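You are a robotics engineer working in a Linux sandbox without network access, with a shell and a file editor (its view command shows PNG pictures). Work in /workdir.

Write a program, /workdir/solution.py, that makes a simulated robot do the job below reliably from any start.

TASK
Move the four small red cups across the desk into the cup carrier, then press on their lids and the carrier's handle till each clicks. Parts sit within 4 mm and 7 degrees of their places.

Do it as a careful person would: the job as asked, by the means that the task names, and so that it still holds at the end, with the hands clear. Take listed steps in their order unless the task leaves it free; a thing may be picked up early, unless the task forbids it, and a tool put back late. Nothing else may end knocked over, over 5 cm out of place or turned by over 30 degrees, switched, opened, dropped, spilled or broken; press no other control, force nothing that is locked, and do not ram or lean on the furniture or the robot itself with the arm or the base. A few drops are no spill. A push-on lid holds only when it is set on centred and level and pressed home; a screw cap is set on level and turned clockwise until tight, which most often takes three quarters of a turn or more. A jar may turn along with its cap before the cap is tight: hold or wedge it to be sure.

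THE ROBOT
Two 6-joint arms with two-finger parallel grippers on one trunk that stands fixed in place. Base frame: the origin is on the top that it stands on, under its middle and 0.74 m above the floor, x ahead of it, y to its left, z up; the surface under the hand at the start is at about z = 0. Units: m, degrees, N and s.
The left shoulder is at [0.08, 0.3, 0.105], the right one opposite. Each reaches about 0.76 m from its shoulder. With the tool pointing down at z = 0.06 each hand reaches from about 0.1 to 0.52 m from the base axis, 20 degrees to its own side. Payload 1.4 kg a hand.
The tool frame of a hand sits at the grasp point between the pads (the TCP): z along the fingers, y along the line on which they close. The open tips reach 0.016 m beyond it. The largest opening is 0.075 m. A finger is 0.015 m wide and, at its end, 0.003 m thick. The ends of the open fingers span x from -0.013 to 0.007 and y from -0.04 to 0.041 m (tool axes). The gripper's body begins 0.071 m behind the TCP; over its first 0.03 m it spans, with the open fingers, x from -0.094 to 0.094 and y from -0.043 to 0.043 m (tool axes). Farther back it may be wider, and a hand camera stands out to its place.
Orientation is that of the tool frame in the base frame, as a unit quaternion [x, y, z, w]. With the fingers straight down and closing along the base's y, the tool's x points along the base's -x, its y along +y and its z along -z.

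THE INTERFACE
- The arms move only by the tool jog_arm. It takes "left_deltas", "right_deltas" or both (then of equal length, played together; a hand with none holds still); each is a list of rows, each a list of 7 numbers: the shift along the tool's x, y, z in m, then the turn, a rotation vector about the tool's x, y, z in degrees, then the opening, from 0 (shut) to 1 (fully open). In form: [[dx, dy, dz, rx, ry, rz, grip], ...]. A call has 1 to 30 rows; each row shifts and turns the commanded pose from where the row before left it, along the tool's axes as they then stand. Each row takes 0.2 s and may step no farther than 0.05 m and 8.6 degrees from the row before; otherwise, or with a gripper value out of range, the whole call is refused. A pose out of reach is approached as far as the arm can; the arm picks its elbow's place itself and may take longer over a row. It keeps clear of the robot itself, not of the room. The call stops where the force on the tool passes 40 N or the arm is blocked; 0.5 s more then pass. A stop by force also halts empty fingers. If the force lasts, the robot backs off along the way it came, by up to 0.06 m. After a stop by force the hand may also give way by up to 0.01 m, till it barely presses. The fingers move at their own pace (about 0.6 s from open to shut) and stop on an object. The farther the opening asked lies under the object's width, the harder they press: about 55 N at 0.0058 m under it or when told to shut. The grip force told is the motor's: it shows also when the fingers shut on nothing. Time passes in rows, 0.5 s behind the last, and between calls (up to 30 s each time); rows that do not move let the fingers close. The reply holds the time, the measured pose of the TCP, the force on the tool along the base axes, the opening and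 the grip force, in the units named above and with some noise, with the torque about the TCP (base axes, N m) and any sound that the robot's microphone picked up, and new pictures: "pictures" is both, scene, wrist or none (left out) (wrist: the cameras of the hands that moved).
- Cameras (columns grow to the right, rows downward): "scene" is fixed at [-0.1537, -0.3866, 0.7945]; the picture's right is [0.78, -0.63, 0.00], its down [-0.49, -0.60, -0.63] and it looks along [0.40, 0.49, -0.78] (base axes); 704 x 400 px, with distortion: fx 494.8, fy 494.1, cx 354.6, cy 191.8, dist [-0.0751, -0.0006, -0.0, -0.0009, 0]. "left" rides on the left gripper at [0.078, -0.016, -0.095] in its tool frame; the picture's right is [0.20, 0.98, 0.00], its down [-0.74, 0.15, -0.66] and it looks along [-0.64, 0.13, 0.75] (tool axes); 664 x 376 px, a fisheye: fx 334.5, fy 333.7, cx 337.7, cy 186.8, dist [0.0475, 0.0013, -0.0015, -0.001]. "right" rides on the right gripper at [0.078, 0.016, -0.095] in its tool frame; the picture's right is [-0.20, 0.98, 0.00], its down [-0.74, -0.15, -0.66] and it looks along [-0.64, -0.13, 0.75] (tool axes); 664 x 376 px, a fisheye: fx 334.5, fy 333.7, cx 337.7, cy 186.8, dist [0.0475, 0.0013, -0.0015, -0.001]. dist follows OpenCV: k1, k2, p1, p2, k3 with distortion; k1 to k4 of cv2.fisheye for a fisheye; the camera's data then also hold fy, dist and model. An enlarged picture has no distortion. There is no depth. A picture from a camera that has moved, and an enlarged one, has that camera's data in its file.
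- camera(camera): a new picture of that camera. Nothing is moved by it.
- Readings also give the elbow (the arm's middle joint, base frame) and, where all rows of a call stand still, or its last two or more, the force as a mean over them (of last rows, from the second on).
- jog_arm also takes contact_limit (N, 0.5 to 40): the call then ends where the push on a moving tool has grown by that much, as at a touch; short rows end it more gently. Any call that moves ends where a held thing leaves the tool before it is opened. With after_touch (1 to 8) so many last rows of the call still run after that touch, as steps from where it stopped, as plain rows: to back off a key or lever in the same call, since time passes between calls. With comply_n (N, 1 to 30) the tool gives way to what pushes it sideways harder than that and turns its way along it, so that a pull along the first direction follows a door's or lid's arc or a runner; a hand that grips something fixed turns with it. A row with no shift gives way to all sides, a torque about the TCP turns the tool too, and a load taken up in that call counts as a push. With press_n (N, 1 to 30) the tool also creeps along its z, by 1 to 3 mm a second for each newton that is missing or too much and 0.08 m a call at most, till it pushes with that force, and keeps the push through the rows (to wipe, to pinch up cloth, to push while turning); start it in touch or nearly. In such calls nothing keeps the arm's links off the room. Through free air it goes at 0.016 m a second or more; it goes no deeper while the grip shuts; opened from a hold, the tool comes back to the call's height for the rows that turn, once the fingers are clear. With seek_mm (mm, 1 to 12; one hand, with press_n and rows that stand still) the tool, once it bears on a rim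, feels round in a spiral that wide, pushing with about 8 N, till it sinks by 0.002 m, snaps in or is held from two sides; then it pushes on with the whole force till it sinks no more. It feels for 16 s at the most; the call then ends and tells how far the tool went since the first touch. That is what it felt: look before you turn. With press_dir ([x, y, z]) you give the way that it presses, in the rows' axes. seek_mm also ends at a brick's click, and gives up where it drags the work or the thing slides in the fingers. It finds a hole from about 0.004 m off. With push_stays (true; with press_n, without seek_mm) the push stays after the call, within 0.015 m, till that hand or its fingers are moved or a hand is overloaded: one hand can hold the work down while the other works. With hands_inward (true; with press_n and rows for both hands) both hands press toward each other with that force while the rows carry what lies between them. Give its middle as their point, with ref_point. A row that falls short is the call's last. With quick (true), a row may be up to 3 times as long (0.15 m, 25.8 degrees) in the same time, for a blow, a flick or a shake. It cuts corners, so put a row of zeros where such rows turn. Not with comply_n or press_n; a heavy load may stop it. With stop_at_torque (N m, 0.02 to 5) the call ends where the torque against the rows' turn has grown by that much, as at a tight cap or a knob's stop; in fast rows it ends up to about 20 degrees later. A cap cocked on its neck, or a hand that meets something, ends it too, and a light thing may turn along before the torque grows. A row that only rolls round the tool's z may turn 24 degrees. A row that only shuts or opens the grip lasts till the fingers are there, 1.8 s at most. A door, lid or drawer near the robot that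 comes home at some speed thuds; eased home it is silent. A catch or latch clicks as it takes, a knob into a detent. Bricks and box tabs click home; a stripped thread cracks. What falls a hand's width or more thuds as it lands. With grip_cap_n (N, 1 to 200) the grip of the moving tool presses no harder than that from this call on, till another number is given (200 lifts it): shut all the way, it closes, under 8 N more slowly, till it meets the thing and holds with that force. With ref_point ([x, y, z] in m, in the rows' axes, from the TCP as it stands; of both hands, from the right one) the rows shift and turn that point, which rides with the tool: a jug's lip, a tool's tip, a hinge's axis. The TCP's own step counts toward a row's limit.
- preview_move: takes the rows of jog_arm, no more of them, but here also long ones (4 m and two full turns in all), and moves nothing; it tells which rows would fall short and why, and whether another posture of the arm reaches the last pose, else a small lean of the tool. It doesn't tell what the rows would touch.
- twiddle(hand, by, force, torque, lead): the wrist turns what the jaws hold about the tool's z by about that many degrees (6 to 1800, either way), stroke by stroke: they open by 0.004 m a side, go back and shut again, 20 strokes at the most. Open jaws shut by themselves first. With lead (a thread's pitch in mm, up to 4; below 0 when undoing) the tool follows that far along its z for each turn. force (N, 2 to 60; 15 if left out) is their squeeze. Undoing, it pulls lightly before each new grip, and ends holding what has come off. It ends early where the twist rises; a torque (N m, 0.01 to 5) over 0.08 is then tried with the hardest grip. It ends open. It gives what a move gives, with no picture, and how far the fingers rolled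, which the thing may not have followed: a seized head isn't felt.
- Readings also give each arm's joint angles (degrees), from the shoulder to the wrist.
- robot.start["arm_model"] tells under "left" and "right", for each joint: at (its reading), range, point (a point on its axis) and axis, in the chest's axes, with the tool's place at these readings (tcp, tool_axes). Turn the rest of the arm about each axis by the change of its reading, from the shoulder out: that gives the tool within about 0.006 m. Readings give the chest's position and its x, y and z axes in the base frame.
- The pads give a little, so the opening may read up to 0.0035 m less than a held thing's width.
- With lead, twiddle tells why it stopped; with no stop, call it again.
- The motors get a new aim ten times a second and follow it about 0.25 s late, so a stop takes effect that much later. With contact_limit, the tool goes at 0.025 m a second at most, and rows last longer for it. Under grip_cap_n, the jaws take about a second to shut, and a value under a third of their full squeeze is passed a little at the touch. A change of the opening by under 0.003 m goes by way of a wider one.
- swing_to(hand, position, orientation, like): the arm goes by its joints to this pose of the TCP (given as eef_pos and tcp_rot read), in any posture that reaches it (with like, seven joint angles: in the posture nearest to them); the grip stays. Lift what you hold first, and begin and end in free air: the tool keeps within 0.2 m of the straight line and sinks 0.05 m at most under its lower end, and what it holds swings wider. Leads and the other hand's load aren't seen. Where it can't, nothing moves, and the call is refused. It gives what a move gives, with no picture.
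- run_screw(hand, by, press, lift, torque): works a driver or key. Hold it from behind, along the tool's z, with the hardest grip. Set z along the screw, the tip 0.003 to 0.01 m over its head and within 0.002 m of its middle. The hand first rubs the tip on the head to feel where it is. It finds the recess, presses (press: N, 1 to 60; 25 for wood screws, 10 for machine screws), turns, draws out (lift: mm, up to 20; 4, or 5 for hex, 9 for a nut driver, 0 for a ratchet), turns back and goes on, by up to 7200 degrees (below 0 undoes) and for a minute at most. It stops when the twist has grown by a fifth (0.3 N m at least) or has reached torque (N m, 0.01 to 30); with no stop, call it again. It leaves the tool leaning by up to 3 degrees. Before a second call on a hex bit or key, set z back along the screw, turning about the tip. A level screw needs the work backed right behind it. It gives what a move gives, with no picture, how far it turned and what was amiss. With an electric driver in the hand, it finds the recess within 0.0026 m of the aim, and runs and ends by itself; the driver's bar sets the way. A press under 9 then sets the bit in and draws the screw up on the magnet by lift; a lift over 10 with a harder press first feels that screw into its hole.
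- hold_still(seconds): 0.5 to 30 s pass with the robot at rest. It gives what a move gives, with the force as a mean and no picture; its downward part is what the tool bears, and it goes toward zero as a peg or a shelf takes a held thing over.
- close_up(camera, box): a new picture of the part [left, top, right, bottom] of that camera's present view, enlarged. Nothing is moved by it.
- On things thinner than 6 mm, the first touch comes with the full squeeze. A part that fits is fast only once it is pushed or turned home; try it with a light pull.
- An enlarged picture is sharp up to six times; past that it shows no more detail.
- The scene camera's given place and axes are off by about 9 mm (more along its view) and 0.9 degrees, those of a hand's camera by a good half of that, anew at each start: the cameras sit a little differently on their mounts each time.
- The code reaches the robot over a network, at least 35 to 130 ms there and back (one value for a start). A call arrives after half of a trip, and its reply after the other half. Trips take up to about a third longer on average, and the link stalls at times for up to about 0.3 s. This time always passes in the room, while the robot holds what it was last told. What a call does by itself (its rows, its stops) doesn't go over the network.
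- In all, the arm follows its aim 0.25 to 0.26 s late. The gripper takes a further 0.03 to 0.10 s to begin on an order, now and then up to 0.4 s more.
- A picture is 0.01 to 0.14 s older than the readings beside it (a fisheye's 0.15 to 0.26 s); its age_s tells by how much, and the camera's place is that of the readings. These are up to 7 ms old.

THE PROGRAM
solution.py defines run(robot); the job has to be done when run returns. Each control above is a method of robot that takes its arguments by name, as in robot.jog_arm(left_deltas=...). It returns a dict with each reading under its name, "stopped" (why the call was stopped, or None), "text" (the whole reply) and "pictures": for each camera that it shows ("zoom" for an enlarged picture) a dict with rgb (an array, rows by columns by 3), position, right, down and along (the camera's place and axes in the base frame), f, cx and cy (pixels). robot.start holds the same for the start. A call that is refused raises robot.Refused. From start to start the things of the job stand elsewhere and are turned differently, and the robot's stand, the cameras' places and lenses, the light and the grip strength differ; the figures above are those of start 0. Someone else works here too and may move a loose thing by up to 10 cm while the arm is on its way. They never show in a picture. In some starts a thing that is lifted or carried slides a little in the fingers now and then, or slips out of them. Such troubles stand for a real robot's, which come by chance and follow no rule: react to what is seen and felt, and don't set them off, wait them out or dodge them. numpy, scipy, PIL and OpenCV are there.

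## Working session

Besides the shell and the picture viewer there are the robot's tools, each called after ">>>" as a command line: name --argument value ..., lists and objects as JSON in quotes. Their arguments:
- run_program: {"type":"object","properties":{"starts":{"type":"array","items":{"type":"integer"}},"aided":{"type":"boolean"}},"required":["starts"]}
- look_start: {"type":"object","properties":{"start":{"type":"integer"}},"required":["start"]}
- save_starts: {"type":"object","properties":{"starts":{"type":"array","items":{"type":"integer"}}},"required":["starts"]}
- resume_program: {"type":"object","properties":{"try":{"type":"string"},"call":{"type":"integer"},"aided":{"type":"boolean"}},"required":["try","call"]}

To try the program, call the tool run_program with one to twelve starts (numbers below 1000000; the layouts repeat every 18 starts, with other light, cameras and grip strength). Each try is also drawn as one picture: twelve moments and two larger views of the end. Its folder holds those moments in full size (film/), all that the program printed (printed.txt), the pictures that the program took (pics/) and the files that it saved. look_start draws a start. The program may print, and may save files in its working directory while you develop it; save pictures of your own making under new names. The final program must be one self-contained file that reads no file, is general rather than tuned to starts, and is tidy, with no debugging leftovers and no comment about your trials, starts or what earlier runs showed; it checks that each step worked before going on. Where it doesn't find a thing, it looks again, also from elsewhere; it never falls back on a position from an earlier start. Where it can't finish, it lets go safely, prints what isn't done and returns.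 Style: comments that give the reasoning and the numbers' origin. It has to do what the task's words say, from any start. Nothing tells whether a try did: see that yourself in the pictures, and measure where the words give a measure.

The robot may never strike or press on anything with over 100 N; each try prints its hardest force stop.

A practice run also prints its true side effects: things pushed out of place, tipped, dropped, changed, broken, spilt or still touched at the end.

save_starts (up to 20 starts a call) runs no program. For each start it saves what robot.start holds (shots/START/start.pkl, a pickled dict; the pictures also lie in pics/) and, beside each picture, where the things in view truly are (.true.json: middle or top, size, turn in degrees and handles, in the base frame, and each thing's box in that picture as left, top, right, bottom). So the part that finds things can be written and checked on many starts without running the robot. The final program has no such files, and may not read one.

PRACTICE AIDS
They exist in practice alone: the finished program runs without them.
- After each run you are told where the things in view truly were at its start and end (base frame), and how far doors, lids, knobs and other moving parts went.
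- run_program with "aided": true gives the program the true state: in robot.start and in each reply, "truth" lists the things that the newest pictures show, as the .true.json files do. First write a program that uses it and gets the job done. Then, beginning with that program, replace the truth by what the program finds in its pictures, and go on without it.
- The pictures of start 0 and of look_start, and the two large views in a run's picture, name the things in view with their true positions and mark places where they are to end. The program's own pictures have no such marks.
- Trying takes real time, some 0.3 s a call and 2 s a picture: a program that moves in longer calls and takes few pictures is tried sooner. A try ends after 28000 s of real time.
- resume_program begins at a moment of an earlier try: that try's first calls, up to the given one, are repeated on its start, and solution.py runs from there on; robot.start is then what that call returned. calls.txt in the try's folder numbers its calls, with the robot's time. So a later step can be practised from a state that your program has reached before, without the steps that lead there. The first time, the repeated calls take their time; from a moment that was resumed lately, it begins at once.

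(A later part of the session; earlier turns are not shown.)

```bash
cd /workdir/dev; cat src/50_desk.py; cat debug.py; cat build.sh; cat lib.py
```

```text
# ---------------------------------------------------------------------------------------- desk

class Desk:
    """What is known of the things on the desk, and the ways and grasps that keep clear of them."""
    area = (-0.02, 0.62, -0.30, 0.58)          # what the arms can reach of it: x, x, y, y
    robot = [(0, 0, 0.055, 1.0), (0.06, 0.3, 0.05, 0.2), (0.06, -0.3, 0.05, 0.2)]    # mast and arms' feet

    def __init__(self):
        self.carrier, self.at, self.home = Carrier(), None, None
        self.loose = {CUP: [], LID: [], HANDLE: []}
        self.tried = []                        # tool poses of the grasps so far; one that failed is shunned

    def fixtures(self, points):
        """Distance to the leaflet and to the next kit, which stand fixed about the carrier's first place.

        The leaflet is a sloping board 0.42 m wide whose foot is 0.21 m behind the carrier; the next
        kit's parts, up to 0.055 m high, begin 0.31 m to its right.
        """
        x, y, z = np.moveaxis(points - self.home * (1, 1, 0), -1, 0)
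        leaflet = np.maximum((0.21 + 0.5 * z - x) * 0.89, np.abs(y - 0.015) - 0.22)
        return np.minimum(leaflet, np.max([y + 0.31, -0.06 - x, z - 0.055], 0))

    def may_hold(self, shape, point):
        """Whether a loose thing can stand there: not in the carrier, on the robot or in the leaflet's print."""
        within = self.at.inverse()(point)
        if np.abs(within[:2]).max() < self.carrier.radius + 0.012:
            return within[2] > 0.008 and all(
                length(within - place) > 0.02 for other, place in self.carrier.parts if other is shape)
        return (all(length(point[:2] - post[:2]) > post[2] + 0.015 for post in self.robot)
                and self.fixtures(point * (1, 1, 0)) > 0)

    def note(self, view, shape, area=None, z=MAT, trusted=True):
        """Enters the things of this shape that the view shows at about that height, and returns them."""
        yaws = np.arange(0, 180, 20) * DEG if shape is HANDLE else (0,)
        found = [pose for pose in view.find(shape, area or self.area, z, yaws) if self.may_hold(shape, pose.p)]
        for pose in found:
            same = [old for old in self.loose[shape] if length((old.p - pose.p)[:2]) < 0.045]
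            if trusted or not same:
                self.loose[shape] = [old for old in self.loose[shape] if old not in same] + [pose]
        return found

    def note_all(self, view, trusted=True):
        for shape in self.loose:
            if self.carrier.empty(shape):
                self.note(view, shape, trusted=trusted)

    def forget(self, shape, point):
        self.loose[shape] = [old for old in self.loose[shape] if length((old.p - point)[:2]) > 0.045]

    def posts(self, without=None):
        """Everything in the way as upright cylinders (x, y, radius, top), but for what stands at a point."""
        things = [(shape, pose) for shape, poses in self.loose.items() for pose in poses]
        posts = list(self.robot)
        if self.at:
            things += [(shape, self.at @ Pose(place)) for shape, place in self.carrier.parts]
            posts += [(*p[:2], 0.04, MAT + self.carrier.height) for p in self.at(grid(*[(-0.047, 0, 0.047)] * 2, (0,)))]
        for shape, pose in things:
            if without is not None and length((pose.p - without)[:2]) < 0.03:
                continue
            if shape is HANDLE:
                posts += [(*p[:2], 0.008, pose.p[2] + shape.height) for p in pose(grid(np.linspace(-0.03, 0.03, 7), (0,), (0,)))]
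            else:
                posts.append((*pose.p[:2], shape.radius, pose.p[2] + shape.height))
        return np.array(posts)

    def clearance(self, points, without=None):
        posts = self.posts(without)
        beside = length(points[:, None, :2] - posts[:, :2]) - posts[:, 2]
        above = points[:, 2:] - posts[:, 3]
        gaps = np.where((beside > 0) & (above > 0), np.hypot(beside, above), np.maximum(beside, above))
        return min(gaps.min(), self.fixtures(points).min()) if self.at else gaps.min()

    def route(self, arm, goal):
        """Corners of a way up, across and down to the goal: the shortest that clears everything by 0.02 m."""
        start, cloud, options = arm.pose, arm.cloud(arm.gap), []
        middle = arm.between(start, goal, 0.5)
        outward = turn(arm.bearing(middle.p) * Z) @ X
        lowest = max(start.p[2], goal.p[2])
        for top in np.arange(lowest, max(lowest, 0.23) + 0.005, 0.02):
            for bow in (0, -0.05, -0.1, 0.05):
                corners = [start, middle.moved(bow * outward), goal] if bow else [start, goal]
                try:
                    corners = [arm.reachable(pose.moved((top - pose.p[2]) * Z), arm.angles)[0] for pose in corners]
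                except Setback:
                    continue
                legs = list(zip(corners, corners[1:]))
                poses = [arm.between(a, b, share) for a, b in legs for share in np.linspace(0, 1, 13)]
                clear = min(self.clearance(pose(cloud)) for pose in poses)
                cost = sum(length(b.p - a.p) for a, b in legs) + 2 * top + 30 * max(0.02 - clear, 0)
                options.append((cost, corners))
                if clear >= 0.02:
                    break
            if options and clear >= 0.02:
                break
        if not options:
            raise Setback(f'the {arm.side} hand has no way to {goal.p.round(3)}')
        corners = min(options, key=lambda option: option[0])[1]
        # A rise or a descent of a few millimetres is made on the way across.
        return corners[int(corners[0].p[2] - start.p[2] < 0.004):-1] + [corners[-1]] * int(
            corners[-1].p[2] - goal.p[2] > 0.004) + [goal]

    def grasp(self, arm, thing, seat):
        """The best way for this arm to hold the thing, and to bring it to its seat.

        Returns the hand's clearance and the tool's pose in the thing's frame, or None for it.
        """
        shape, bearing = seat.shape, arm.bearing(thing.p)
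        cloud, options, frame = arm.cloud(arm.opening, loaded=False), [], gripping_frame(shape, thing)
        yaws = (0, np.pi) if shape is HANDLE else bearing + np.arange(-90, 91, 15) * DEG
        for pitch, yaw in grid((10, 15, 20, 25, 30), yaws):
            hold = pinch(shape, yaw, pitch * DEG)
            tool = frame @ hold
            clear = min(self.clearance(tool(cloud) + rise * Z, thing.p) for rise in (0, 0.03))
            aside = np.arccos(np.cos(heading(-tool.R[:, 0]) - bearing)) / DEG
            # On a lid that lies aslant the closing line should be level, or a finger lands on the mat.
            slant = abs(tool.R[2, 1]) / DEG
            cost = abs(pitch - 14) / 5 + aside / 30 + slant / 2 - 1000 * min(clear, 0.015)
            cost += 3 * sum(length(tool.less(old) / np.repeat((0.02, 12 * DEG), 3)) < 1 for old in self.tried)
            options.append((cost, clear, hold, pitch * DEG))
        for _, clear, hold, pitch in sorted(options, key=lambda option: option[0]):
            poses = [(frame @ hold).moved(rise * Z) for rise in (0, 0.03)]
            if shape is not HANDLE:
                place = self.at(seat.place) + (shape.entry + 0.015) * Z
                poses.append(Pose(place) @ pinch(shape, arm.bearing(place), pitch - 2 * DEG))
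            if all(arm.solve(pose) is not None for pose in poses):
                return clear, hold
        return -1, None


def around(point, reach):
    return point[0] - reach, point[0] + reach, point[1] - reach, point[1] + reach


def gripping_frame(shape, thing):
    """A thing's pose; for a round one without its spin, which the camera cannot see."""
    return thing if shape is HANDLE else Pose(thing.p, turn(swing(Z, thing.R[:, 2])))


def pinch(shape, yaw, pitch):
    """The tool's pose in the frame of a thing that it holds."""
    if shape is CUP:
        # The rim is the widest part; it lies 18 mm above the fingertips, in the middle of the pads.
        point, height = np.array([-0.005, 0, -0.002]), CUP.height
    elif shape is LID:
        # The skirt is only 6 mm high, so the tips go down to the desk; they touch 3 mm before they seem to.
        point, height = np.array([0.001, 0, 0.013]), 0.003 + 0.003 * np.cos(pitch) + 0.0055 * np.sin(pitch)
    else:
        # The pads lie across both bars of the loop, so that it cannot swing.
        point, height = np.array([-0.004, 0, 0]), 0.083
    axes = pointing(yaw, pitch)
    return Pose(height * Z - axes @ point, axes)




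# ---- development wrapper ----
import pickle as _pk, traceback as _tb, sys as _sys, time as _time
_f = open('log.txt', 'w'); _V = []; _N = [0]; _JOB = []; _CALLS = []
def _fmt(x): return str(np.round(x, 1).tolist()).replace(' ', '') if isinstance(x, np.ndarray) else str(x)
def P(*a): print(*map(_fmt, a), file=_f, flush=True)
def _who(n=2):
    out = []; f = _sys._getframe(n)
    while f and len(out) < 2:
        nm = f.f_code.co_name
        if nm[0] not in '_<' and nm not in ('jog', 'snapshot', 'run', 'wait', 'best'): out.append(nm)
        f = f.f_back
    return '<'.join(out)
class _Proxy:
    def __init__(s, r): s._r = r; s.start = r.start; s.Refused = r.Refused
    def __getattr__(s, name):
        def _call(**k):
            r = getattr(s._r, name)(**k); _N[0] += 1; _CALLS.append((name, k, {a: b for a, b in r.items() if a != 'pictures'}))
            side = 'right' if 'right_deltas' in k or k.get('camera') == 'right' else 'left'
            extra = [l for l in r['text'].split('\n') if l and not l.startswith(('left_', 'right_', 'chest', 'time', 'left joints', 'right joints'))]
            if name == 'jog_arm':
                P(f'#{_N[0]}', r['time'], side[0], _who(), f'n{len(k[side + "_deltas"])}', np.array(r[side + '_eef_pos']) * 1e3, 'F', np.array(r[side + '_contact_force']), 'gap %.1f %.0fN' % (r[side + '_finger_gap'] * 1e3, r[side + '_gripper_force']),
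                  *[f'{a}={b}' for a, b in k.items() if not a.endswith(('deltas', 'dir'))], r['stopped'] or '', *extra)
            elif name not in ('camera', 'close_up'): P(f'#{_N[0]}', name, *extra)
            return r
        return _call
_vi = View.__init__
def _init(s, picture, pose):
    _vi(s, picture, pose); s.n = _N[0]; s.pic = picture; s.fits = []; _flush(); _V.append(s)
View.__init__ = _init
_fit = View.fit
def _myfit(s, shape, guess, spread, search=0.0, axes=np.eye(3)):
    p = _fit(s, shape, guess, spread, search, axes); w = _who()
    if not w.startswith('find') or p.support > shape.support:
        P(f'   v{s.n}', w, getattr(shape, 'name', 0) or (f'held{shape.scale[1]:.3f}' if hasattr(shape, 'scale') else 'fingers'), p.p * 1e3, 'd', (p.p - guess.p) * 1e3, 'tilt', swing(Z, p.R[:, 2])[:2] / DEG, 'yaw %.1f' % (heading(p.R[:, 0]) / DEG), 'sup %.2f/%.2f seen %.2f' % (p.support, p.merit, p.seen), 'sd', p.spread[:3] * 1e3)
        Pn, Nn, Cn = s.outline(shape, p); off, sc, found, shown = s.edges(Pn, Nn, Cn, 2)
        s.fits.append((type(shape).__name__, p.p, p.R, s.pixels(Pn)[shown], (found & (np.abs(off) < 1))[shown], guess.p, guess.R))
    return p
View.fit = _myfit
_DUMP = []
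def _flush():
    while _V:
        v = _V.pop(0)
        if not v.fits and (not v.n or v.pic is _JOB[0].robot.start['pictures']['scene']): continue
        _DUMP.append(dict(n=v.n, pic={k: x for k, x in v.pic.items() if k != 'rgb'}, jpg=cv2.imencode('.png', v.pic['rgb'])[1], p=v.pose.p, R=v.pose.R, fits=v.fits, hidden=np.packbits(v.cues[..., HIDDEN] > 0)))
_mv = Arm.move
def _move(s, *c, **k):
    _mv(s, *c, **k); e = c[-1]
    _f.seek(_f.tell() - 1); P(' err', (s.pose.p - e.p) * 1e3, 'rot', turn_vector(s.pose.R @ e.R.T) / DEG, *(['off', _JOB[0].offset() * 1e3] if s.load and length(_JOB[0].offset()) < 0.05 else []))
Arm.move = _move
_nd = Arm.nudge
def _nudge(s, e, J):
    _nd(s, e, J); _f.seek(_f.tell() - 1); P(' e', length(e[:2]).round(1), length(e).round(1), 'went', s.went / DEG)
Arm.nudge = _nudge
def _sb(s, *a):
    Exception.__init__(s, *a)
    if _who().split('<')[0] != 'reachable' or 'route' not in _who(): P('!!', *a, _who())
Setback.__init__ = _sb
_ji = Job.__init__
def _jinit(s, robot): _ji(s, robot); _JOB.append(s)
Job.__init__ = _jinit
_run = run
def run(robot):
    t = _time.process_time()
    try: _run(_Proxy(robot))
    except BaseException: P(*[l.strip() for l in _tb.format_exc().splitlines() if not l.startswith('    ')][-5:]); print(_tb.format_exc().splitlines()[-1])
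    finally:
        _flush(); _pk.dump(_DUMP, open('views.pkl', 'wb')); _pk.dump(({a: b for a, b in robot.start.items() if a != 'pictures'}, _CALLS), open('calls.pkl', 'wb'))
        for a in (_JOB[0].left, _JOB[0].right): P(a.side, 'bend', a.bend / DEG, 'offset', a.offset * 1e3, 'mount', a.mount.p * 1e3, 'clicks', a.clicks, 'fric', a.friction)
        P('cpu', round(_time.process_time() - t), 'calls', _N[0])
#!/bin/bash
cd /workdir; cat dev/src/[0-9]*.py "$@" > solution.py; python3 -c "import ast;ast.parse(open('solution.py').read())"
import glob,os,pickle,json,time
_d=os.path.dirname(os.path.abspath(__file__))
exec(''.join(open(f).read() for f in sorted(glob.glob(_d+'/src/[0-9]*.py'))))
np.set_printoptions(precision=1,suppress=True,linewidth=200)
def png(f):
    d=json.load(open(f[:-4]+'.json')); d['rgb']=cv2.imread(f)[...,::-1].copy(); return d
def start(s): return pickle.load(open(f'{_d}/../shots/{s}/start.pkl','rb'))
def truth(s,name):
    T={}
    for c in ['scene','left','right']:
        for t in json.load(open(f'{_d}/../shots/{s}/pics/000_{c}.true.json'))['things']: T[(t['name'],tuple(t['centre']))]=t
    return [t for t in T.values() if name in t['name']]
def overlay(view,items,k=2):
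    im=cv2.resize(view.rgb[...,::-1],None,fx=k,fy=k,interpolation=cv2.INTER_CUBIC).clip(0,255)
    im=(255*(im/255.)**0.65).astype(np.uint8)
    h=cv2.resize(view.cues[...,HIDDEN].astype(np.uint8),None,fx=k,fy=k,interpolation=cv2.INTER_NEAREST)
    cv2.drawContours(im,cv2.findContours(h,cv2.RETR_LIST,cv2.CHAIN_APPROX_SIMPLE)[0],-1,(255,0,255),1)
    for shape,pose in items:
        P,N,C=view.outline(shape,pose); off,sc,found,shown=view.edges(P,N,C,2)
        for u,o,f,s in zip(view.pixels(P),off,found,shown):
            if s and np.abs(u).max()<1e4: cv2.circle(im,tuple(int(v) for v in ((u+0.5)*k-0.5)*8),9,(0,255,0) if f and abs(o)<1 else (0,255,255),-1,cv2.LINE_AA,3)
    return im
def rundir(n): n=str(n).split(":")+["*"]; return glob.glob(f"{_d}/../runs/{int(n[0]):03d}_start{n[1]}")[0]
def views(n):
    out={}
    for v in pickle.load(open(rundir(n)+'/views.pkl','rb')):
        if v['n'] in out and not v['fits']: continue
        V=View(dict(v['pic'],rgb=cv2.imdecode(v['jpg'],1)),Pose(v['p'],v['R'])); V.mask=np.unpackbits(v['hidden'])[:V.rgb[...,0].size].reshape(V.rgb.shape[:2])
        V.fits=[(f[0],Pose(f[1],f[2]),Pose(f[5],f[6])) for f in v['fits']]; out[v['n']]=V
    return out
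def calls(n): return pickle.load(open(rundir(n)+'/calls.pkl','rb'))
class Rob:
    def __init__(s,n): s.start=dict(calls(n)[0],pictures=start(0)['pictures'])
```

```bash
cd /workdir/dev; cat src/60_job.py
```

```text
# ----------------------------------------------------------------------------------------- job

class Job:
    high = 0.18                                # the fingertips pass over the handle, the tallest thing
    patience = 20                              # setbacks before the job is given up

    def __init__(self, robot):
        self.robot, self.desk = robot, Desk()
        self.left, self.right = Arm(robot, 'left'), Arm(robot, 'right')
        self.arm = self.left                   # the arm at work; the other one waits at its side
        self.origin, self.seat = None, None    # where its load comes from, and where it is to go
        self.misses = 0                        # how often that load has not gone in

    # Looking about.

    def lookout(self, bearing, aside=0, radius=0.18):
        """A high pose from where the camera sees outward; the bearing counts toward the other arm."""
        way = -DEG if self.arm is self.left else DEG
        p = self.arm.base + radius * turn(bearing * way * Z) @ X + self.high * Z
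        return Pose(p, pointing((bearing + aside) * way, 10 * DEG))

    def go(self, goal):
        self.arm.move(*self.desk.route(self.arm, goal))

    def park(self):
        self.go(self.lookout(-25, radius=0.22))

    def use(self, arm):
        """Makes this the arm at work."""
        if arm is not self.arm:
            self.park()
            self.arm = arm
        if not arm.awake:
            self.wake()

    def wake(self):
        """Looks round, calibrates the camera on the way, and ties the arm's readings to the carrier."""
        arm, desk, snapshots = self.arm, self.desk, []
        for bearing in (-20, 10, 40) if arm is self.left else (-10, 20, 50):
            self.go(self.lookout(bearing))
            arm.wait(1)
            snapshots.append(arm.snapshot())
        arm.calibrate(snapshots)
        seen = self.find_carrier(arm.view(snapshots[-1]))
        # The arms' readings differ by a centimetre or so; much more means that the carrier was moved.
        known = desk.at and length(seen.p - desk.at.p) < 0.03
        desk.at = arm.anchor(seen, desk.at.p if known else np.array([np.nan, np.nan, MAT]))
        desk.home = desk.at.p if desk.home is None else desk.home
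        for snapshot in snapshots:
            desk.note_all(arm.view(snapshot))
        arm.awake = True

    def find_carrier(self, view):
        """The carrier's pose in this view, or else from one lookout after another."""
        desk = self.desk
        yaws = np.arange(-45, 45, 6) * DEG + (heading(desk.at.R[:, 0]) if desk.at else 0)
        places = [(45,), (20,), (65,), (40, 0, 0.26), (10, 0, 0.26)]
        while not (found := view.find(desk.carrier, (0.1, 0.52, -0.2, 0.42), MAT, yaws)):
            if not places:
                raise Failed('the carrier was not found')
            self.go(self.lookout(*places.pop(0)))
            view = self.arm.view()
        if desk.at:
            return found[0]
        # The plate looks the same every quarter turn; only the slot tells which way it lies.
        quarters = [found[0] @ Pose(R=turn(quarter * np.pi / 2 * Z)) for quarter in (0, 1)]
        slot = grid((-0.0055, 0.0055), (0,), (desk.carrier.height,))
        return max(quarters, key=lambda pose: view.cues_at(pose(slot))[:, DARK].sum())

    def track(self, view, search):
        """Measures the carrier anew; tells whether it was about where it had been."""
        desk = self.desk
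        seen = view.fit(desk.carrier, desk.at, (0.006, 0.006, 0.005, 0.012, 0.012, 0.025), search)
        if seen.support > 0.45:
            desk.at = seen
        return seen.support > 0.45

    def survey(self):
        """Lifts both hands over everything, parks the right one, and finds the things of the job."""
        for arm in (self.left, self.right):
            arm.move(arm.pose.moved((self.high - arm.pose.p[2]) * Z - 0.02 * X))
        self.arm = self.right
        self.use(self.left)
        self.glance()
        # The tall things must be known before a hand goes low.
        self.look_for(CUP)
        self.look_for(HANDLE)

    def glance(self):
        """Adds what the fixed camera shows; the carrier in its picture tells how far off it sits."""
        desk, picture = self.desk, self.robot.start['pictures']['scene']
        corners = View(picture, camera_pose(picture)).pixels(grid(desk.area[:2], desk.area[2:], (0, 0.1)))
        size = picture['rgb'].shape[1::-1]
        box = np.r_[np.clip(corners.min(0), 0, size), np.clip(corners.max(0), 0, size)]
        picture = self.robot.close_up(camera='scene', box=[int(side) for side in box])['pictures']['zoom']
        view = View(picture, camera_pose(picture))
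        seen = view.fit(desk.carrier, desk.at, (0.02, 0.02, 0.015, 0.012, 0.012, 0.02), 0.045)
        if seen.support > 0.55:
            view.pose = desk.at @ seen.inverse() @ view.pose
            desk.note_all(view, trusted=False)

    def look_for(self, shape):
        """Looks from one place after another, until a loose thing is known for each of the shape's seats."""
        left, right, desk = self.left, self.right, self.desk
        # The last ones look across, at what stands close to the arm's foot or in the hand's shadow.
        places = [(left, 40), (left, 0), (left, 70), (left, -35), (right, 50), (right, 15), (right, 80),
                  (left, -30, 80, 0.25), (left, 30, -80, 0.25), (left, 35, 70, 0.3)]
        for arm, *place in places:
            if len(desk.loose[shape]) >= len(desk.carrier.empty(shape)):
                return
            self.use(arm)
            self.go(self.lookout(*place))
            desk.note_all(arm.view())
            if len(desk.loose[shape]) < len(desk.carrier.empty(shape)):
                self.glance()
        if not desk.loose[shape]:
            raise Failed(f'no loose {shape.name} was found')

    def look_at(self, point, height):
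        """The view from a little short of the point, where the fingers do not hide it."""
        arm = self.arm
        outward = turn(arm.bearing(point) * Z) @ X
        back = np.clip(length((point - arm.base)[:2]) - 0.17, 0, 0.05)
        self.go(Pose(point * (1, 1, 0) - back * outward + height * Z, pointing(arm.bearing(point), 10 * DEG)))
        return arm.view()

    def sits(self, view, seat):
        """Whether the view shows the seat's part at its place, to within the task's 4 mm and 7 degrees."""
        place = self.desk.at @ Pose(seat.place)
        seen = view.fit(seat.shape, place, [0.003] * 3 + [0.06] * 3, 0.004)
        return (seen.support > 0.45 and view.coloured(seat.shape, seen) and length(seen.p - place.p) < 0.004
                and length(seen.less(place)[3:]) < 7 * DEG)

    def review(self):
        """Looks down on the carrier, and corrects the list of what sits in it or has fallen on it."""
        desk, seats = self.desk, self.desk.carrier.seats
        view = self.look_at(desk.at.p, self.high + 0.01 + 0.04 * (self.arm.load is HANDLE))
        if not self.track(view, 0.014):
            desk.at = self.find_carrier(view)
            view = self.look_at(desk.at.p, self.high + 0.01 + 0.04 * (self.arm.load is HANDLE))
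            self.track(view, 0.014)
        if self.arm.load:
            return
        # Only a click fills a seat for a lid or the handle; a cup needs none, and under a lid it hardly shows.
        for seat in seats[4:]:
            seat.filled = seat.filled and self.sits(view, seat)
        for cup, lid in zip(seats[:4], seats[4:]):
            cup.filled = lid.filled or self.sits(view, cup)
        desk.note_all(view)
        for shape, z in ((CUP, desk.carrier.height), (LID, CUP.height)):
            if len(desk.loose[shape]) < len(desk.carrier.empty(shape)):
                desk.note(view, shape, around(desk.at.p, desk.carrier.radius), desk.at.p[2] + z)

    # Taking.

    def choose(self, shape):
        """Which arm takes which loose thing to which seat."""
        desk, seats, options = self.desk, self.desk.carrier.empty(shape), []
        # The left arm reaches every seat. It fills the far holes first, so that it never reaches over a cup,
        # and leaves the lids near the right arm for last.
        away = self.left.base if shape is CUP else self.right.base
        far = max(seats, key=lambda seat: length(desk.at(seat.place) - away))
        near = min(seats, key=lambda seat: length(desk.at(seat.place) - self.right.base))
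        for thing in desk.loose[shape]:
            clear = desk.grasp(self.left, thing, far)[0]
            if clear < 0.008 and desk.grasp(self.right, thing, near)[0] > max(clear + 0.002, 0.008):
                options.append((-1, self.right, thing, near))
            elif clear > -1:
                options.append((length(thing.p - self.left.base) + 100 * max(0.012 - clear, 0), self.left, thing, far))
        if not options:
            desk.loose[shape] = []
            raise Setback(f'no {shape.name} is within reach')
        return min(options, key=lambda option: option[0])[1:]

    def fetch(self, shape):
        """Chooses a loose thing, looks at it from close by, and picks it up."""
        desk = self.desk
        if not desk.loose[shape]:
            self.look_for(shape)
        arm, thing, self.seat = self.choose(shape)
        self.use(arm)
        view = self.look_at(thing.p, max(thing.p[2], MAT) + shape.height + 0.06)
        desk.forget(shape, thing.p)
        desk.note_all(view)
        found = desk.note(view, shape, around(thing.p, 0.03), thing.p[2])
        hold = desk.grasp(arm, found[0], self.seat)[1] if found else None
        if not hold:
            raise Setback(f'a {shape.name} is not where it was')
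        self.take(shape, found[0], hold)

    def follow(self, shape, thing, search):
        """The thing's pose in a new picture."""
        now = self.arm.view().fit(shape, thing, (0.006, 0.006, 0.004, 0.04, 0.04, 0.04), search)
        if now.support < 0.5:
            self.desk.forget(shape, thing.p)
            raise Setback(f'a {shape.name} is not where it was')
        return now

    def take(self, shape, thing, hold):
        """Brings the open fingers down round the thing in steps, looking before each, and lifts it."""
        arm = self.arm
        over = shape.height + 0.019 - hold.p[2]                    # the rise that puts the tips at its top
        self.desk.tried.append(gripping_frame(shape, thing) @ hold)
        self.go((gripping_frame(shape, thing) @ hold).moved((over + 0.025) * Z))
        thing = self.follow(shape, thing, 0.014)
        arm.settle((gripping_frame(shape, thing) @ hold).moved((over + 0.005) * Z), 0.002)
        thing = self.follow(shape, thing, 0.008)
        # The tips stay off the desk while the hand is centred: there they would stick.
        lift = 0.006 * Z * (shape is LID)
        for _ in range(2):
            arm.settle((gripping_frame(shape, thing) @ hold).moved(lift), 0.0014)
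            thing = self.follow(shape, thing, 0.005)
            grasp = gripping_frame(shape, thing) @ hold
            if length((grasp.p + lift - arm.pose.p) * (1, 1, 0.5)) < 0.0026:
                break
        if shape is LID:
            arm.move(grasp.moved(-lift), step=0.006, touch=True)
        arm.held, arm.width = arm.pose.inverse() @ gripping_frame(shape, thing), 1.0
        if shape is not HANDLE:                # a round thing's y axis is taken along the closing line
            arm.held.R = arm.held.R @ turn((heading(arm.held.R[1]) - np.pi / 2) * Z)
        self.origin, self.misses = arm.pose @ arm.held, 0
        arm.fingers(0, grip_cap_n=shape.squeeze)
        arm.wait(2)
        self.desk.forget(shape, thing.p)
        if not shape.gaps[0] < arm.gap < shape.gaps[1]:
            raise Setback(f'the fingers did not close on the {shape.name}')
        arm.load = shape
        arm.move(arm.pose.moved(0.028 * Z), step=0.012)
        self.inspect(np.arange(0.89, 1.001, 0.015) if shape is CUP else (1.0,))

    def inspect(self, widths=None):
        """Measures how the load sits in the fingers; returns the view, with the load masked."""
        arm = self.arm
        snapshot = arm.snapshot()
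        view, tool = arm.view(snapshot, loaded=False), arm.pose
        # Between flat pads it stays centred; it can slide along them and swing about the closing line.
        # A lid can also ride up one of them.
        spread = (0.003, 0.002, 0.003, 0.06 if arm.load is LID else 0.02, 0.06, 0.02)

        def best(widths, swings, search):
            fits = [(view.fit(Squeezed(arm.load, width), tool @ Pose(R=turn(angle * DEG * Y)) @ arm.held,
                              spread, search, tool.R), width) for width in widths for angle in swings]
            return max(fits, key=lambda fit: fit[0].merit)

        seen, width = best((arm.width,) if widths is None else widths, (0,), 0.005)
        if seen.support < 0.65:
            seen, width = best((width,), range(-24, 25, 6), 0.012)
        if seen.support < 0.45:
            self.misses += 2
            raise Setback(f'the {arm.load.name} does not sit in the fingers as it should')
        arm.held, arm.width = tool.inverse() @ seen, width
        return arm.view(snapshot)

    # Placing.

    def carry(self, rise):
        """The tool pose at which the load stands square over its seat, turned no more than needed."""
        arm = self.arm
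        # Should the pictures mislead, later tries feel round the seat by about the width of its chamfer.
        aside = 0.0018 * turn(self.misses * np.pi / 2 * Z) @ X * (self.misses > 1)
        place, load = self.desk.at @ Pose(self.seat.place + aside + rise * Z), arm.pose @ arm.held
        if arm.load is HANDLE:
            axes = place.R @ turn(np.pi * Z * (place.R[:, 0] @ load.R[:, 0] < 0))
        else:
            axes = turn(swing(load.R[:, 2], place.R[:, 2])) @ load.R
        return Pose(place.p, axes) @ arm.held.inverse()

    def offset(self):
        """Where the load's foot is, from its seat."""
        return self.desk.at.inverse()(self.arm.pose(self.arm.held.p)) - self.seat.place

    def approach(self):
        """Like carry at the seat, with the hand turned about a round load to where it has most room."""
        arm, place, level = self.arm, self.desk.at(self.seat.place), self.carry(0)
        options, cloud = [], arm.cloud(arm.gap + 0.012, loaded=False)
        for aside in () if arm.load is HANDLE else np.arange(-45, 46, 15):
            spin = turn((arm.bearing(place) + aside * DEG - heading(-level.R[:, 0])) * Z)
            tool = Pose(place + spin @ (level.p - place), spin @ level.R)
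            if arm.solve(tool.moved((arm.load.entry + 0.008) * Z)) is not None:
                options.append((abs(aside) / 30 - 1000 * min(self.desk.clearance(tool(cloud), place), 0.012), tool))
        return min(options, key=lambda option: option[0])[1] if options else level

    def align(self):
        """Brings the load's foot down over its seat in stages, looking before each."""
        arm, entry, stages = self.arm, self.arm.load.entry, self.arm.load.stages
        self.go(self.approach().moved((entry + stages[0]) * Z))
        for count in range(1, len(stages) + 4):
            # Lower down, the seat's shadows would be taken for the load's own edges.
            view = self.inspect() if stages[min(count, len(stages)) - 1] > 0.02 else arm.view()
            if not self.track(view, 0.014 if count == 1 else 0.005):
                raise Setback('the carrier is not where it was')
            last = count >= len(stages) - 1
            aim = self.carry(entry + stages[min(count, len(stages) - 1)])
            miss = aim(arm.held.p) - arm.pose(arm.held.p)
            # The joints stick and slip by 0.3 degrees, or 1.3 mm: less than that cannot be made up for.
            if last and length(miss[:2]) < 0.0013 and abs(miss[2]) < 0.008:
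                break
            arm.settle(aim, 0.0008 if last else 0.0014, arm.held.p)

    def enter(self):
        """Lowers the foot into its hole, pushing with 8 N at the most; tells whether it went in."""
        arm = self.arm
        for depth in (0.006, 0.009, 0.012):
            arm.move(self.carry(arm.load.entry - depth), step=0.005, touch=True)
            if self.offset()[2] < arm.load.entry - 0.004:
                return True
        return False

    def lower(self):
        """Lowers a cup to just over the floor of its hole; tells whether the camera shows it there."""
        self.arm.move(self.carry(0.003), step=0.008)
        self.track(self.inspect(), 0.004)
        return length(self.offset() * (1, 1, 0.5)) < 0.006

    def press(self):
        """Presses the load home, harder each time up to about 20 N; tells whether it clicked."""
        arm, clicks = self.arm, self.arm.clicks
        try:
            for depth in (0, 0.008, 0.016, 0.026):
                if arm.clicks == clicks and arm.force[2] < 25:
                    arm.move(self.carry(-depth), step=0.012 if depth else 0.005, touch=True)
            arm.move(arm.pose)                 # takes the push off, or the hand would lunge when it lets go
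        except Setback:
            if arm.clicks == clicks:
                raise
        return arm.clicks > clicks

    def let_go(self, height):
        """Opens the fingers a little, rises to this height, and only there opens them wide."""
        arm = self.arm
        arm.load = None
        arm.fingers(arm.gap + 0.013)
        arm.move(arm.pose.moved(max(height - arm.pose.p[2], 0) * Z), step=0.015)
        arm.fingers(arm.opening)

    def put(self):
        """Brings the load home, lets go of it, and checks that it stays."""
        shape, seat = self.arm.load, self.seat
        self.align()
        if not ((shape is LID or self.enter()) and (self.lower() if shape is CUP else self.press())):
            self.misses += 1
            raise Setback(f'the {shape.name} did not go home')
        seat.filled = True
        self.let_go(self.desk.at(seat.place)[2] + shape.height + 0.04)
        view = self.arm.view()
        if not (self.track(view, 0.006) and self.sits(view, seat)):
            raise Setback(f'the {shape.name} is not seen in its seat')

    def put_back(self):
        """Sets the load down where it was taken from."""
        arm, shape = self.arm, self.arm.load
        tool = self.origin @ arm.held.inverse()
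        self.go(tool.moved(0.035 * Z))
        arm.settle(tool.moved(0.022 * Z), 0.001, arm.held.p)
        arm.move(tool.moved(-0.003 * Z), step=0.008, touch=True)
        arm.move(arm.pose)
        self.desk.loose[shape].append(self.origin)
        self.let_go(self.high)

    # The whole job.

    def recover(self):
        """Gets the hand clear after a setback, and finds out how things stand."""
        arm, desk = self.arm, self.desk
        arm.wait(4)                            # fingers that have lost their load shut meanwhile
        if arm.load:
            arm.move(arm.pose.moved(max(arm.load.entry + 0.03 - self.offset()[2], 0.02) * Z), step=0.012)
            # A new grasp may do better; the handle has only the one, and stands badly by itself.
            if self.misses < 4 or arm.load is HANDLE:
                return self.review()
            self.put_back()
        self.let_go(self.high)
        if arm.awake:
            desk.note_all(arm.view())
            self.review()
        for seat in desk.carrier.empty()[:1]:
            self.look_for(seat.shape)

    def work(self):
        """Fills the seats in the task's order, and looks them all over at the end."""
        carrier = self.desk.carrier
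        while carrier.empty():
            if not self.arm.load:
                self.fetch(carrier.empty()[0].shape)
            self.put()
            if not carrier.empty():
                self.review()

    def persist(self):
        """Works on through setbacks; returns why it gave up, or None."""
        for setbacks in range(self.patience):
            try:
                if not self.left.awake:
                    self.survey()
                elif setbacks:
                    self.recover()
                return self.work()
            except (Setback, self.robot.Refused) as setback:
                reason = setback
                print(f'Trying again: {setback}.')
            except Failed as failure:
                return failure
        return reason

    def withdraw(self):
        """Leaves the hand empty and clear of the work."""
        for _ in range(3):
            try:
                if self.arm.load:
                    self.put_back()
                self.let_go(self.high)
                return self.park()
            except (Setback, self.robot.Refused) as setback:
                print(f'While withdrawing: {setback}.')


def run(robot):
    job = Job(robot)
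    reason = job.persist()
    job.withdraw()
    names = [seat.shape.name for seat in job.desk.carrier.empty()]
    if reason:
        print(f'Not done, since {reason}. Not in place: {", ".join(names) or "none known"}.')
    else:
        print('Done: the four cups are in the carrier, and their lids and the handle have clicked home.')
```

```bash
cd /workdir/dev; cat t17.py; cat sm.py; cat lg.sh; cat show.py; cat ed.py; cat lids.py
```

```text
from lib import *
from scipy.optimize import least_squares
import sys
def load(run,side='left'):
    s=int(run.split(':')[1]); st,C=calls(run); A=Arm(Rob(run),side); D=pickle.load(open(rundir(run)+'/views.pkl','rb'))
    h=np.array(truth(s%18,'carrier handle')[0]['centre']); car=np.array([round((h[0]-0.14-0.025)/0.05)*0.05+0.025,h[1],0.01])
    T={'Cup':[np.array(t['centre'])*(1,1,0)+(0,0,0.01) for t in truth(s%18,'red cup')],'Lid':[np.array(t['centre'])-(0,0,0.008) for t in truth(s%18,'black lid')],'Carrier':[car]}
    pics=[(i,c) for i,c in enumerate(C,1) if c[0]=='camera' and c[1]['camera']==side]
    obs=[];mount=None;given=None
    A.given=None
    for v in D:
        if v['pic'].get('model')!='fisheye': continue
        n=v['n']
        if C[n-1][1].get('camera')!=side: continue
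        rep=[c[2] for c in C[:n] if c[0]=='jog_arm'][-1]; A.read(rep)
        for f in v['fits']:
            if f[0]=='Fingers': given=Pose(v['p'],v['R']); mount=Pose(f[1],f[2]).inverse()@given
        if mount is None: continue
        reading=camera_pose(v['pic'])@given.inverse()
        q=A.solve(reading,A.angles,-9*DEG)
        if q is None: continue
        cam=Pose(v['p'],v['R'])
        for f in v['fits']:
            if f[0] in T and len(f[4])>40 and f[4].mean()>0.72 and f[1][2]<0.035:
                t=min(T[f[0]],key=lambda t:length(t-f[1]))
                if length(t-f[1])<0.04: obs.append((n,f[0],q,mount@cam.inverse()@Pose(f[1],f[2]),t))
    return A,obs
def fit(A,obs,mode):
    def tool(x,q):
        if mode=='bend':
            t,J=A.chain(q); return t.moved(x[6:9],J[3:,3:]@x[3:6])
        if mode=='wrist':
            return A.chain(q+np.r_[0,0,0,x[3:6]])[0].moved(x[6:9])
        if mode=='joints':
            return A.chain(q+x[:6])[0].moved(x[6:9]*0)
        if mode=='j+base':
            return A.chain(q+x[:6])[0].moved(x[6:9])
        if mode=='j+b+tool':
            return A.chain(q+x[:6])[0].moved(x[6:9])@Pose(x[9:12])
        if mode=='toolrot':
            return A.chain(q)[0].moved(x[6:9])@Pose(x[9:12],turn(x[3:6]))
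    def res(x,raw=False):
        r=[]
        for n,k,q,rel,t in obs:
            p=tool(x,q)@rel; r+=list((p.p-t)*1e3)
            e=turn_vector(p.R); 
            if k=='Carrier': r+=list(swing(Z,p.R[:,2])[:2]/DEG*3)+[((heading(p.R[:,0])/DEG+45)%90-45)*3]
            else: r+=[0,0,0]
        return np.array(r).reshape(-1,6) if raw else np.r_[r,x[:6]/(3*DEG),x[6:]/0.01]
    x=least_squares(res,np.zeros(12),loss='soft_l1',f_scale=2,x_scale=0.01).x; r=res(x,True)
    print('  %-9s'%mode,'q',x[:6]/DEG,'base',x[6:9]*1e3,'tool',x[9:]*1e3,'rms',np.sqrt((r**2).mean(0)),'max',np.abs(r[:,:3]).max().round(1))
if __name__=='__main__':
  for run in sys.argv[1:]:
    A,obs=load(run); obs=obs[::max(1,len(obs)//50)]; print(run,len(obs))
    for m in ('bend','toolrot','joints','j+base','j+b+tool'): fit(A,obs,m)
# summary of runs: python3 sm.py 19
import sys,glob,re
for d in sorted(glob.glob('/workdir/runs/%03d_*'%int(sys.argv[1]))):
    L=open(d+'/log.txt').read().split('\n'); last=''
    print('==',d[14:],'nudges',sum('nudge<' in l for l in L),'snaps',sum('snap' in l for l in L),L[-2])
    for l in L:
        if l.startswith('#'): last=' '.join(l.split()[:3])
        if l.startswith('!!') or 'File' in l or re.search('heard: (?!snap)',l) or 'stop' in l.lower() or 'reach' in l: print('  ',last,l[:260])
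    print('  ',' | '.join(l[l.index('bend'):] for l in L if ' bend ' in l))
#!/bin/bash
# lg.sh run:start from to  (call numbers)
d=$(ls -d /workdir/runs/$(printf %03d ${1%%:*})_start${1##*:})
awk -v a=$2 -v b=$3 '/^#/{n=substr($1,2)+0} /^   v/{n=substr($1,2)+0} n>=a&&n<=b' $d/log.txt | sed 's/ sd \[.*//' | { [ -z "$4" ] && grep -v "find<note" || cat; } | cut -c1-200
# usage: show.py run scale cols n n n ...   (n = call number; optional crop n:x0,y0,x1,y1)
import sys,pickle,glob,cv2,numpy as np
run=glob.glob("/workdir/runs/%03d_start%s"%(int(sys.argv[1].split(":")[0]),(sys.argv[1].split(":")+["*"])[1]))[0]; k=float(sys.argv[2]); cols=int(sys.argv[3]); D=pickle.load(open(run+'/views.pkl','rb')); ims=[]
for a in sys.argv[4:]:
    raw=a.endswith('r'); n,*c=a.rstrip('r').split(':'); vs=[v for v in D if v['n']==int(n)]
    for v in vs:
        im=cv2.imdecode(v['jpg'],1)[...,::-1]; h,w=im.shape[:2]; x0,y0,x1,y1=map(int,c[0].split(',')) if c else (0,0,w,h); z=k*min(664/(x1-x0),376/(y1-y0))
        im=cv2.resize(im[y0:y1,x0:x1],None,fx=z,fy=z,interpolation=cv2.INTER_CUBIC); im=(255*(im/255.)**0.65).astype(np.uint8)
        for f in ([] if raw else v['fits']):
            for u,g in zip(f[3],f[4]):
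                cv2.circle(im,tuple(int(t) for t in ((u-(x0,y0)+0.5)*z-0.5)*8),8,(0,255,0) if g else (0,255,255),-1,cv2.LINE_AA,3)
        o=np.zeros((int(376*k)+2,int(664*k)+2,3),np.uint8); o[:im.shape[0],:im.shape[1]]=im; cv2.putText(o,n,(4,16),0,0.6,(255,0,255),2); ims.append(o)
while len(ims)%cols: ims.append(np.zeros_like(ims[0]))
cv2.imwrite('/workdir/dev/a.png',np.vstack([np.hstack(ims[i:i+cols]) for i in range(0,len(ims),cols)]))
def sub(f,a,b):
    f='/workdir/dev/src/'+{'A':'40_arm.py','S':'20_shapes.py','V':'30_vision.py','D':'50_desk.py','J':'60_job.py','H':'10_head.py'}[f]
    s=open(f).read(); assert s.count(a)==1,(f,a,s.count(a)); open(f,'w').write(s.replace(a,b))
def cut(f,a,b,new):
    """replace from the start of a up to the start of b"""
    f='/workdir/dev/src/'+{'A':'40_arm.py','S':'20_shapes.py','V':'30_vision.py','D':'50_desk.py','J':'60_job.py','H':'10_head.py'}[f]
    s=open(f).read(); assert s.count(a)==1,(f,a,s.count(a)); i=s.index(a); j=s.index(b,i+1); open(f,'w').write(s[:i]+new+s[j:])
import sys,glob,re
for r in sys.argv[1:]:
  for d in sorted(glob.glob('/workdir/runs/%03d_*'%int(r))):
    L=open(d+'/log.txt').read().split('\n')
    for i,l in enumerate(L):
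        if 'grip_cap_n=30' in l:
            f=[x for x in L[:i] if 'follow<' in x][-1]; ins=[x for x in L[i:i+14] if 'inspect<' in x]
            g=lambda s,k:re.search(k+r' (\[[^\]]*\])',s).group(1)
            print(d[14:],l.split()[0],l.split()[2],'touch F',g(L[i-1],'F'),'err',g(L[i-1],'err'),'rot',g(L[i-1],'rot'),'| shut',re.search(r'gap \S+ \S+',l).group(0),'| before',g(f,'tilt'),'after',*( (g(ins[0],'tilt'),g(ins[0],' d'),re.search(r'sup \S+',ins[0]).group(0)) if ins else ()))
```

```bash
cd /workdir/dev; ls ../runs | tail -20; python3 t17.py 19:0 19:8 19:16 19:33 17:10 17:13 2>&1 | grep -v -E "toolrot|bend  "
```

```text
004_start13
005_start13
006_start13
007_start10
008_start10
009_start13
010_start13
011_start13
012_start13
013_start13
014_start13
015_start11
016_start11
017_start10
017_start13
018_start11
019_start0
019_start16
019_start33
019_start8
19:0 78
  joints    q [-1.9  2.  -1.3  3.4 -0.8 -4.6] base [0. 0. 0.] tool [0. 0. 0.] rms [4.  7.5 2.5 1.5 0.6 0.8] max 23.5
  j+base    q [-0.1  0.7  0.2  4.  -0.6 -3.2] base [16.3 -0.3  1.8] tool [0. 0. 0.] rms [1.9 2.8 2.7 0.6 1.2 0.5] max 11.9
  j+b+tool  q [-0.1  1.2 -0.7  4.1 -0.4 -3.2] base [16.9  0.1 -3.3] tool [ 3.6 -2.6 -4.2] rms [1.7 3.  2.1 0.8 0.6 0.5] max 17.6
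19:8 91
  joints    q [ 1.4 -1.2  0.  -0.5  1.3  4.9] base [0. 0. 0.] tool [0. 0. 0.] rms [2.6 3.6 4.2 0.4 1.6 0.5] max 9.6
  j+base    q [ 0.7 -0.1 -0.5 -1.8  1.2  4.2] base [-11.2   3.8   1.5] tool [0. 0. 0.] rms [1.7 2.2 1.8 0.5 0.8 0.4] max 8.1
  j+b+tool  q [ 0.6  0.2 -1.  -1.9  1.4  4.1] base [-9.2  3.3 -2.9] tool [ 4.9 -1.6 -4.2] rms [1.7 1.7 1.4 0.7 0.4 0.4] max 7.9
19:16 98
  joints    q [ 1.  -2.   0.7 -0.8  2.1 -0.3] base [0. 0. 0.] tool [0. 0. 0.] rms [2.9 1.9 3.  0.6 1.1 0.5] max 7.4
  j+base    q [ 0.6 -1.2  1.7 -2.6  2.  -0.7] base [-5.8 -1.2  6.6] tool [0. 0. 0.] rms [1.2 1.8 2.1 0.6 0.9 0.5] max 5.8
  j+b+tool  q [ 0.6 -0.7  1.2 -2.8  2.1 -0.8] base [-4.9 -1.2 11.5] tool [ 5.2 -0.7  3.8] rms [1.2 1.3 1.6 0.6 0.7 0.5] max 4.7
19:33 53
  joints    q [ 0.8 -1.4  0.6 -0.8  0.6  1.8] base [0. 0. 0.] tool [0. 0. 0.] rms [2.6 2.8 4.2 0.9 1.2 0.4] max 8.7
  j+base    q [ 0.2  0.   0.6 -2.4 -0.1  1.4] base [-8.6  4.   6. ] tool [0. 0. 0.] rms [1.1 2.2 2.  0.6 1.2 0.4] max 9.0
  j+b+tool  q [ 0.1  0.3  0.2 -2.7  0.   1.2] base [-6.4  3.8  6.4] tool [ 5.9 -1.9 -0.5] rms [1.  2.  1.4 0.7 0.7 0.3] max 7.0
17:10 74
  joints    q [-1.1  0.7 -0.9  1.3 -3.  -1.9] base [0. 0. 0.] tool [0. 0. 0.] rms [2.1 2.6 2.5 0.5 1.4 0.3] max 12.0
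  j+base    q [-0.9  0.8  0.2  0.4 -3.2 -1.7] base [1.4 1.8 5.2] tool [0. 0. 0.] rms [1.6 2.3 2.3 0.4 1.8 0.3] max 11.7
  j+b+tool  q [-1.4  1.2 -0.8  0.4 -2.8 -2.2] base [2.  1.6 0.8] tool [ 5.2 -5.1 -3. ] rms [1.6 2.  2.  0.6 0.7 0.3] max 11.4
17:13 58
  joints    q [ 0.2 -0.9  0.1  0.  -1.3  1.4] base [0. 0. 0.] tool [0. 0. 0.] rms [1.4 2.2 3.1 0.4 0.7 0.6] max 9.6
  j+base    q [-0.4  0.1  0.3 -1.2 -1.6  0.9] base [-5.8  2.1  5.2] tool [0. 0. 0.] rms [1.1 1.7 1.9 0.5 0.9 0.6] max 7.4
  j+b+tool  q [-0.7  0.8 -0.8 -1.1 -1.5  0.6] base [-4.7  2.  -0.2] tool [ 4.3 -2.7 -4.8] rms [1.1 1.5 1.6 0.5 0.5 0.6] max 6.5
```

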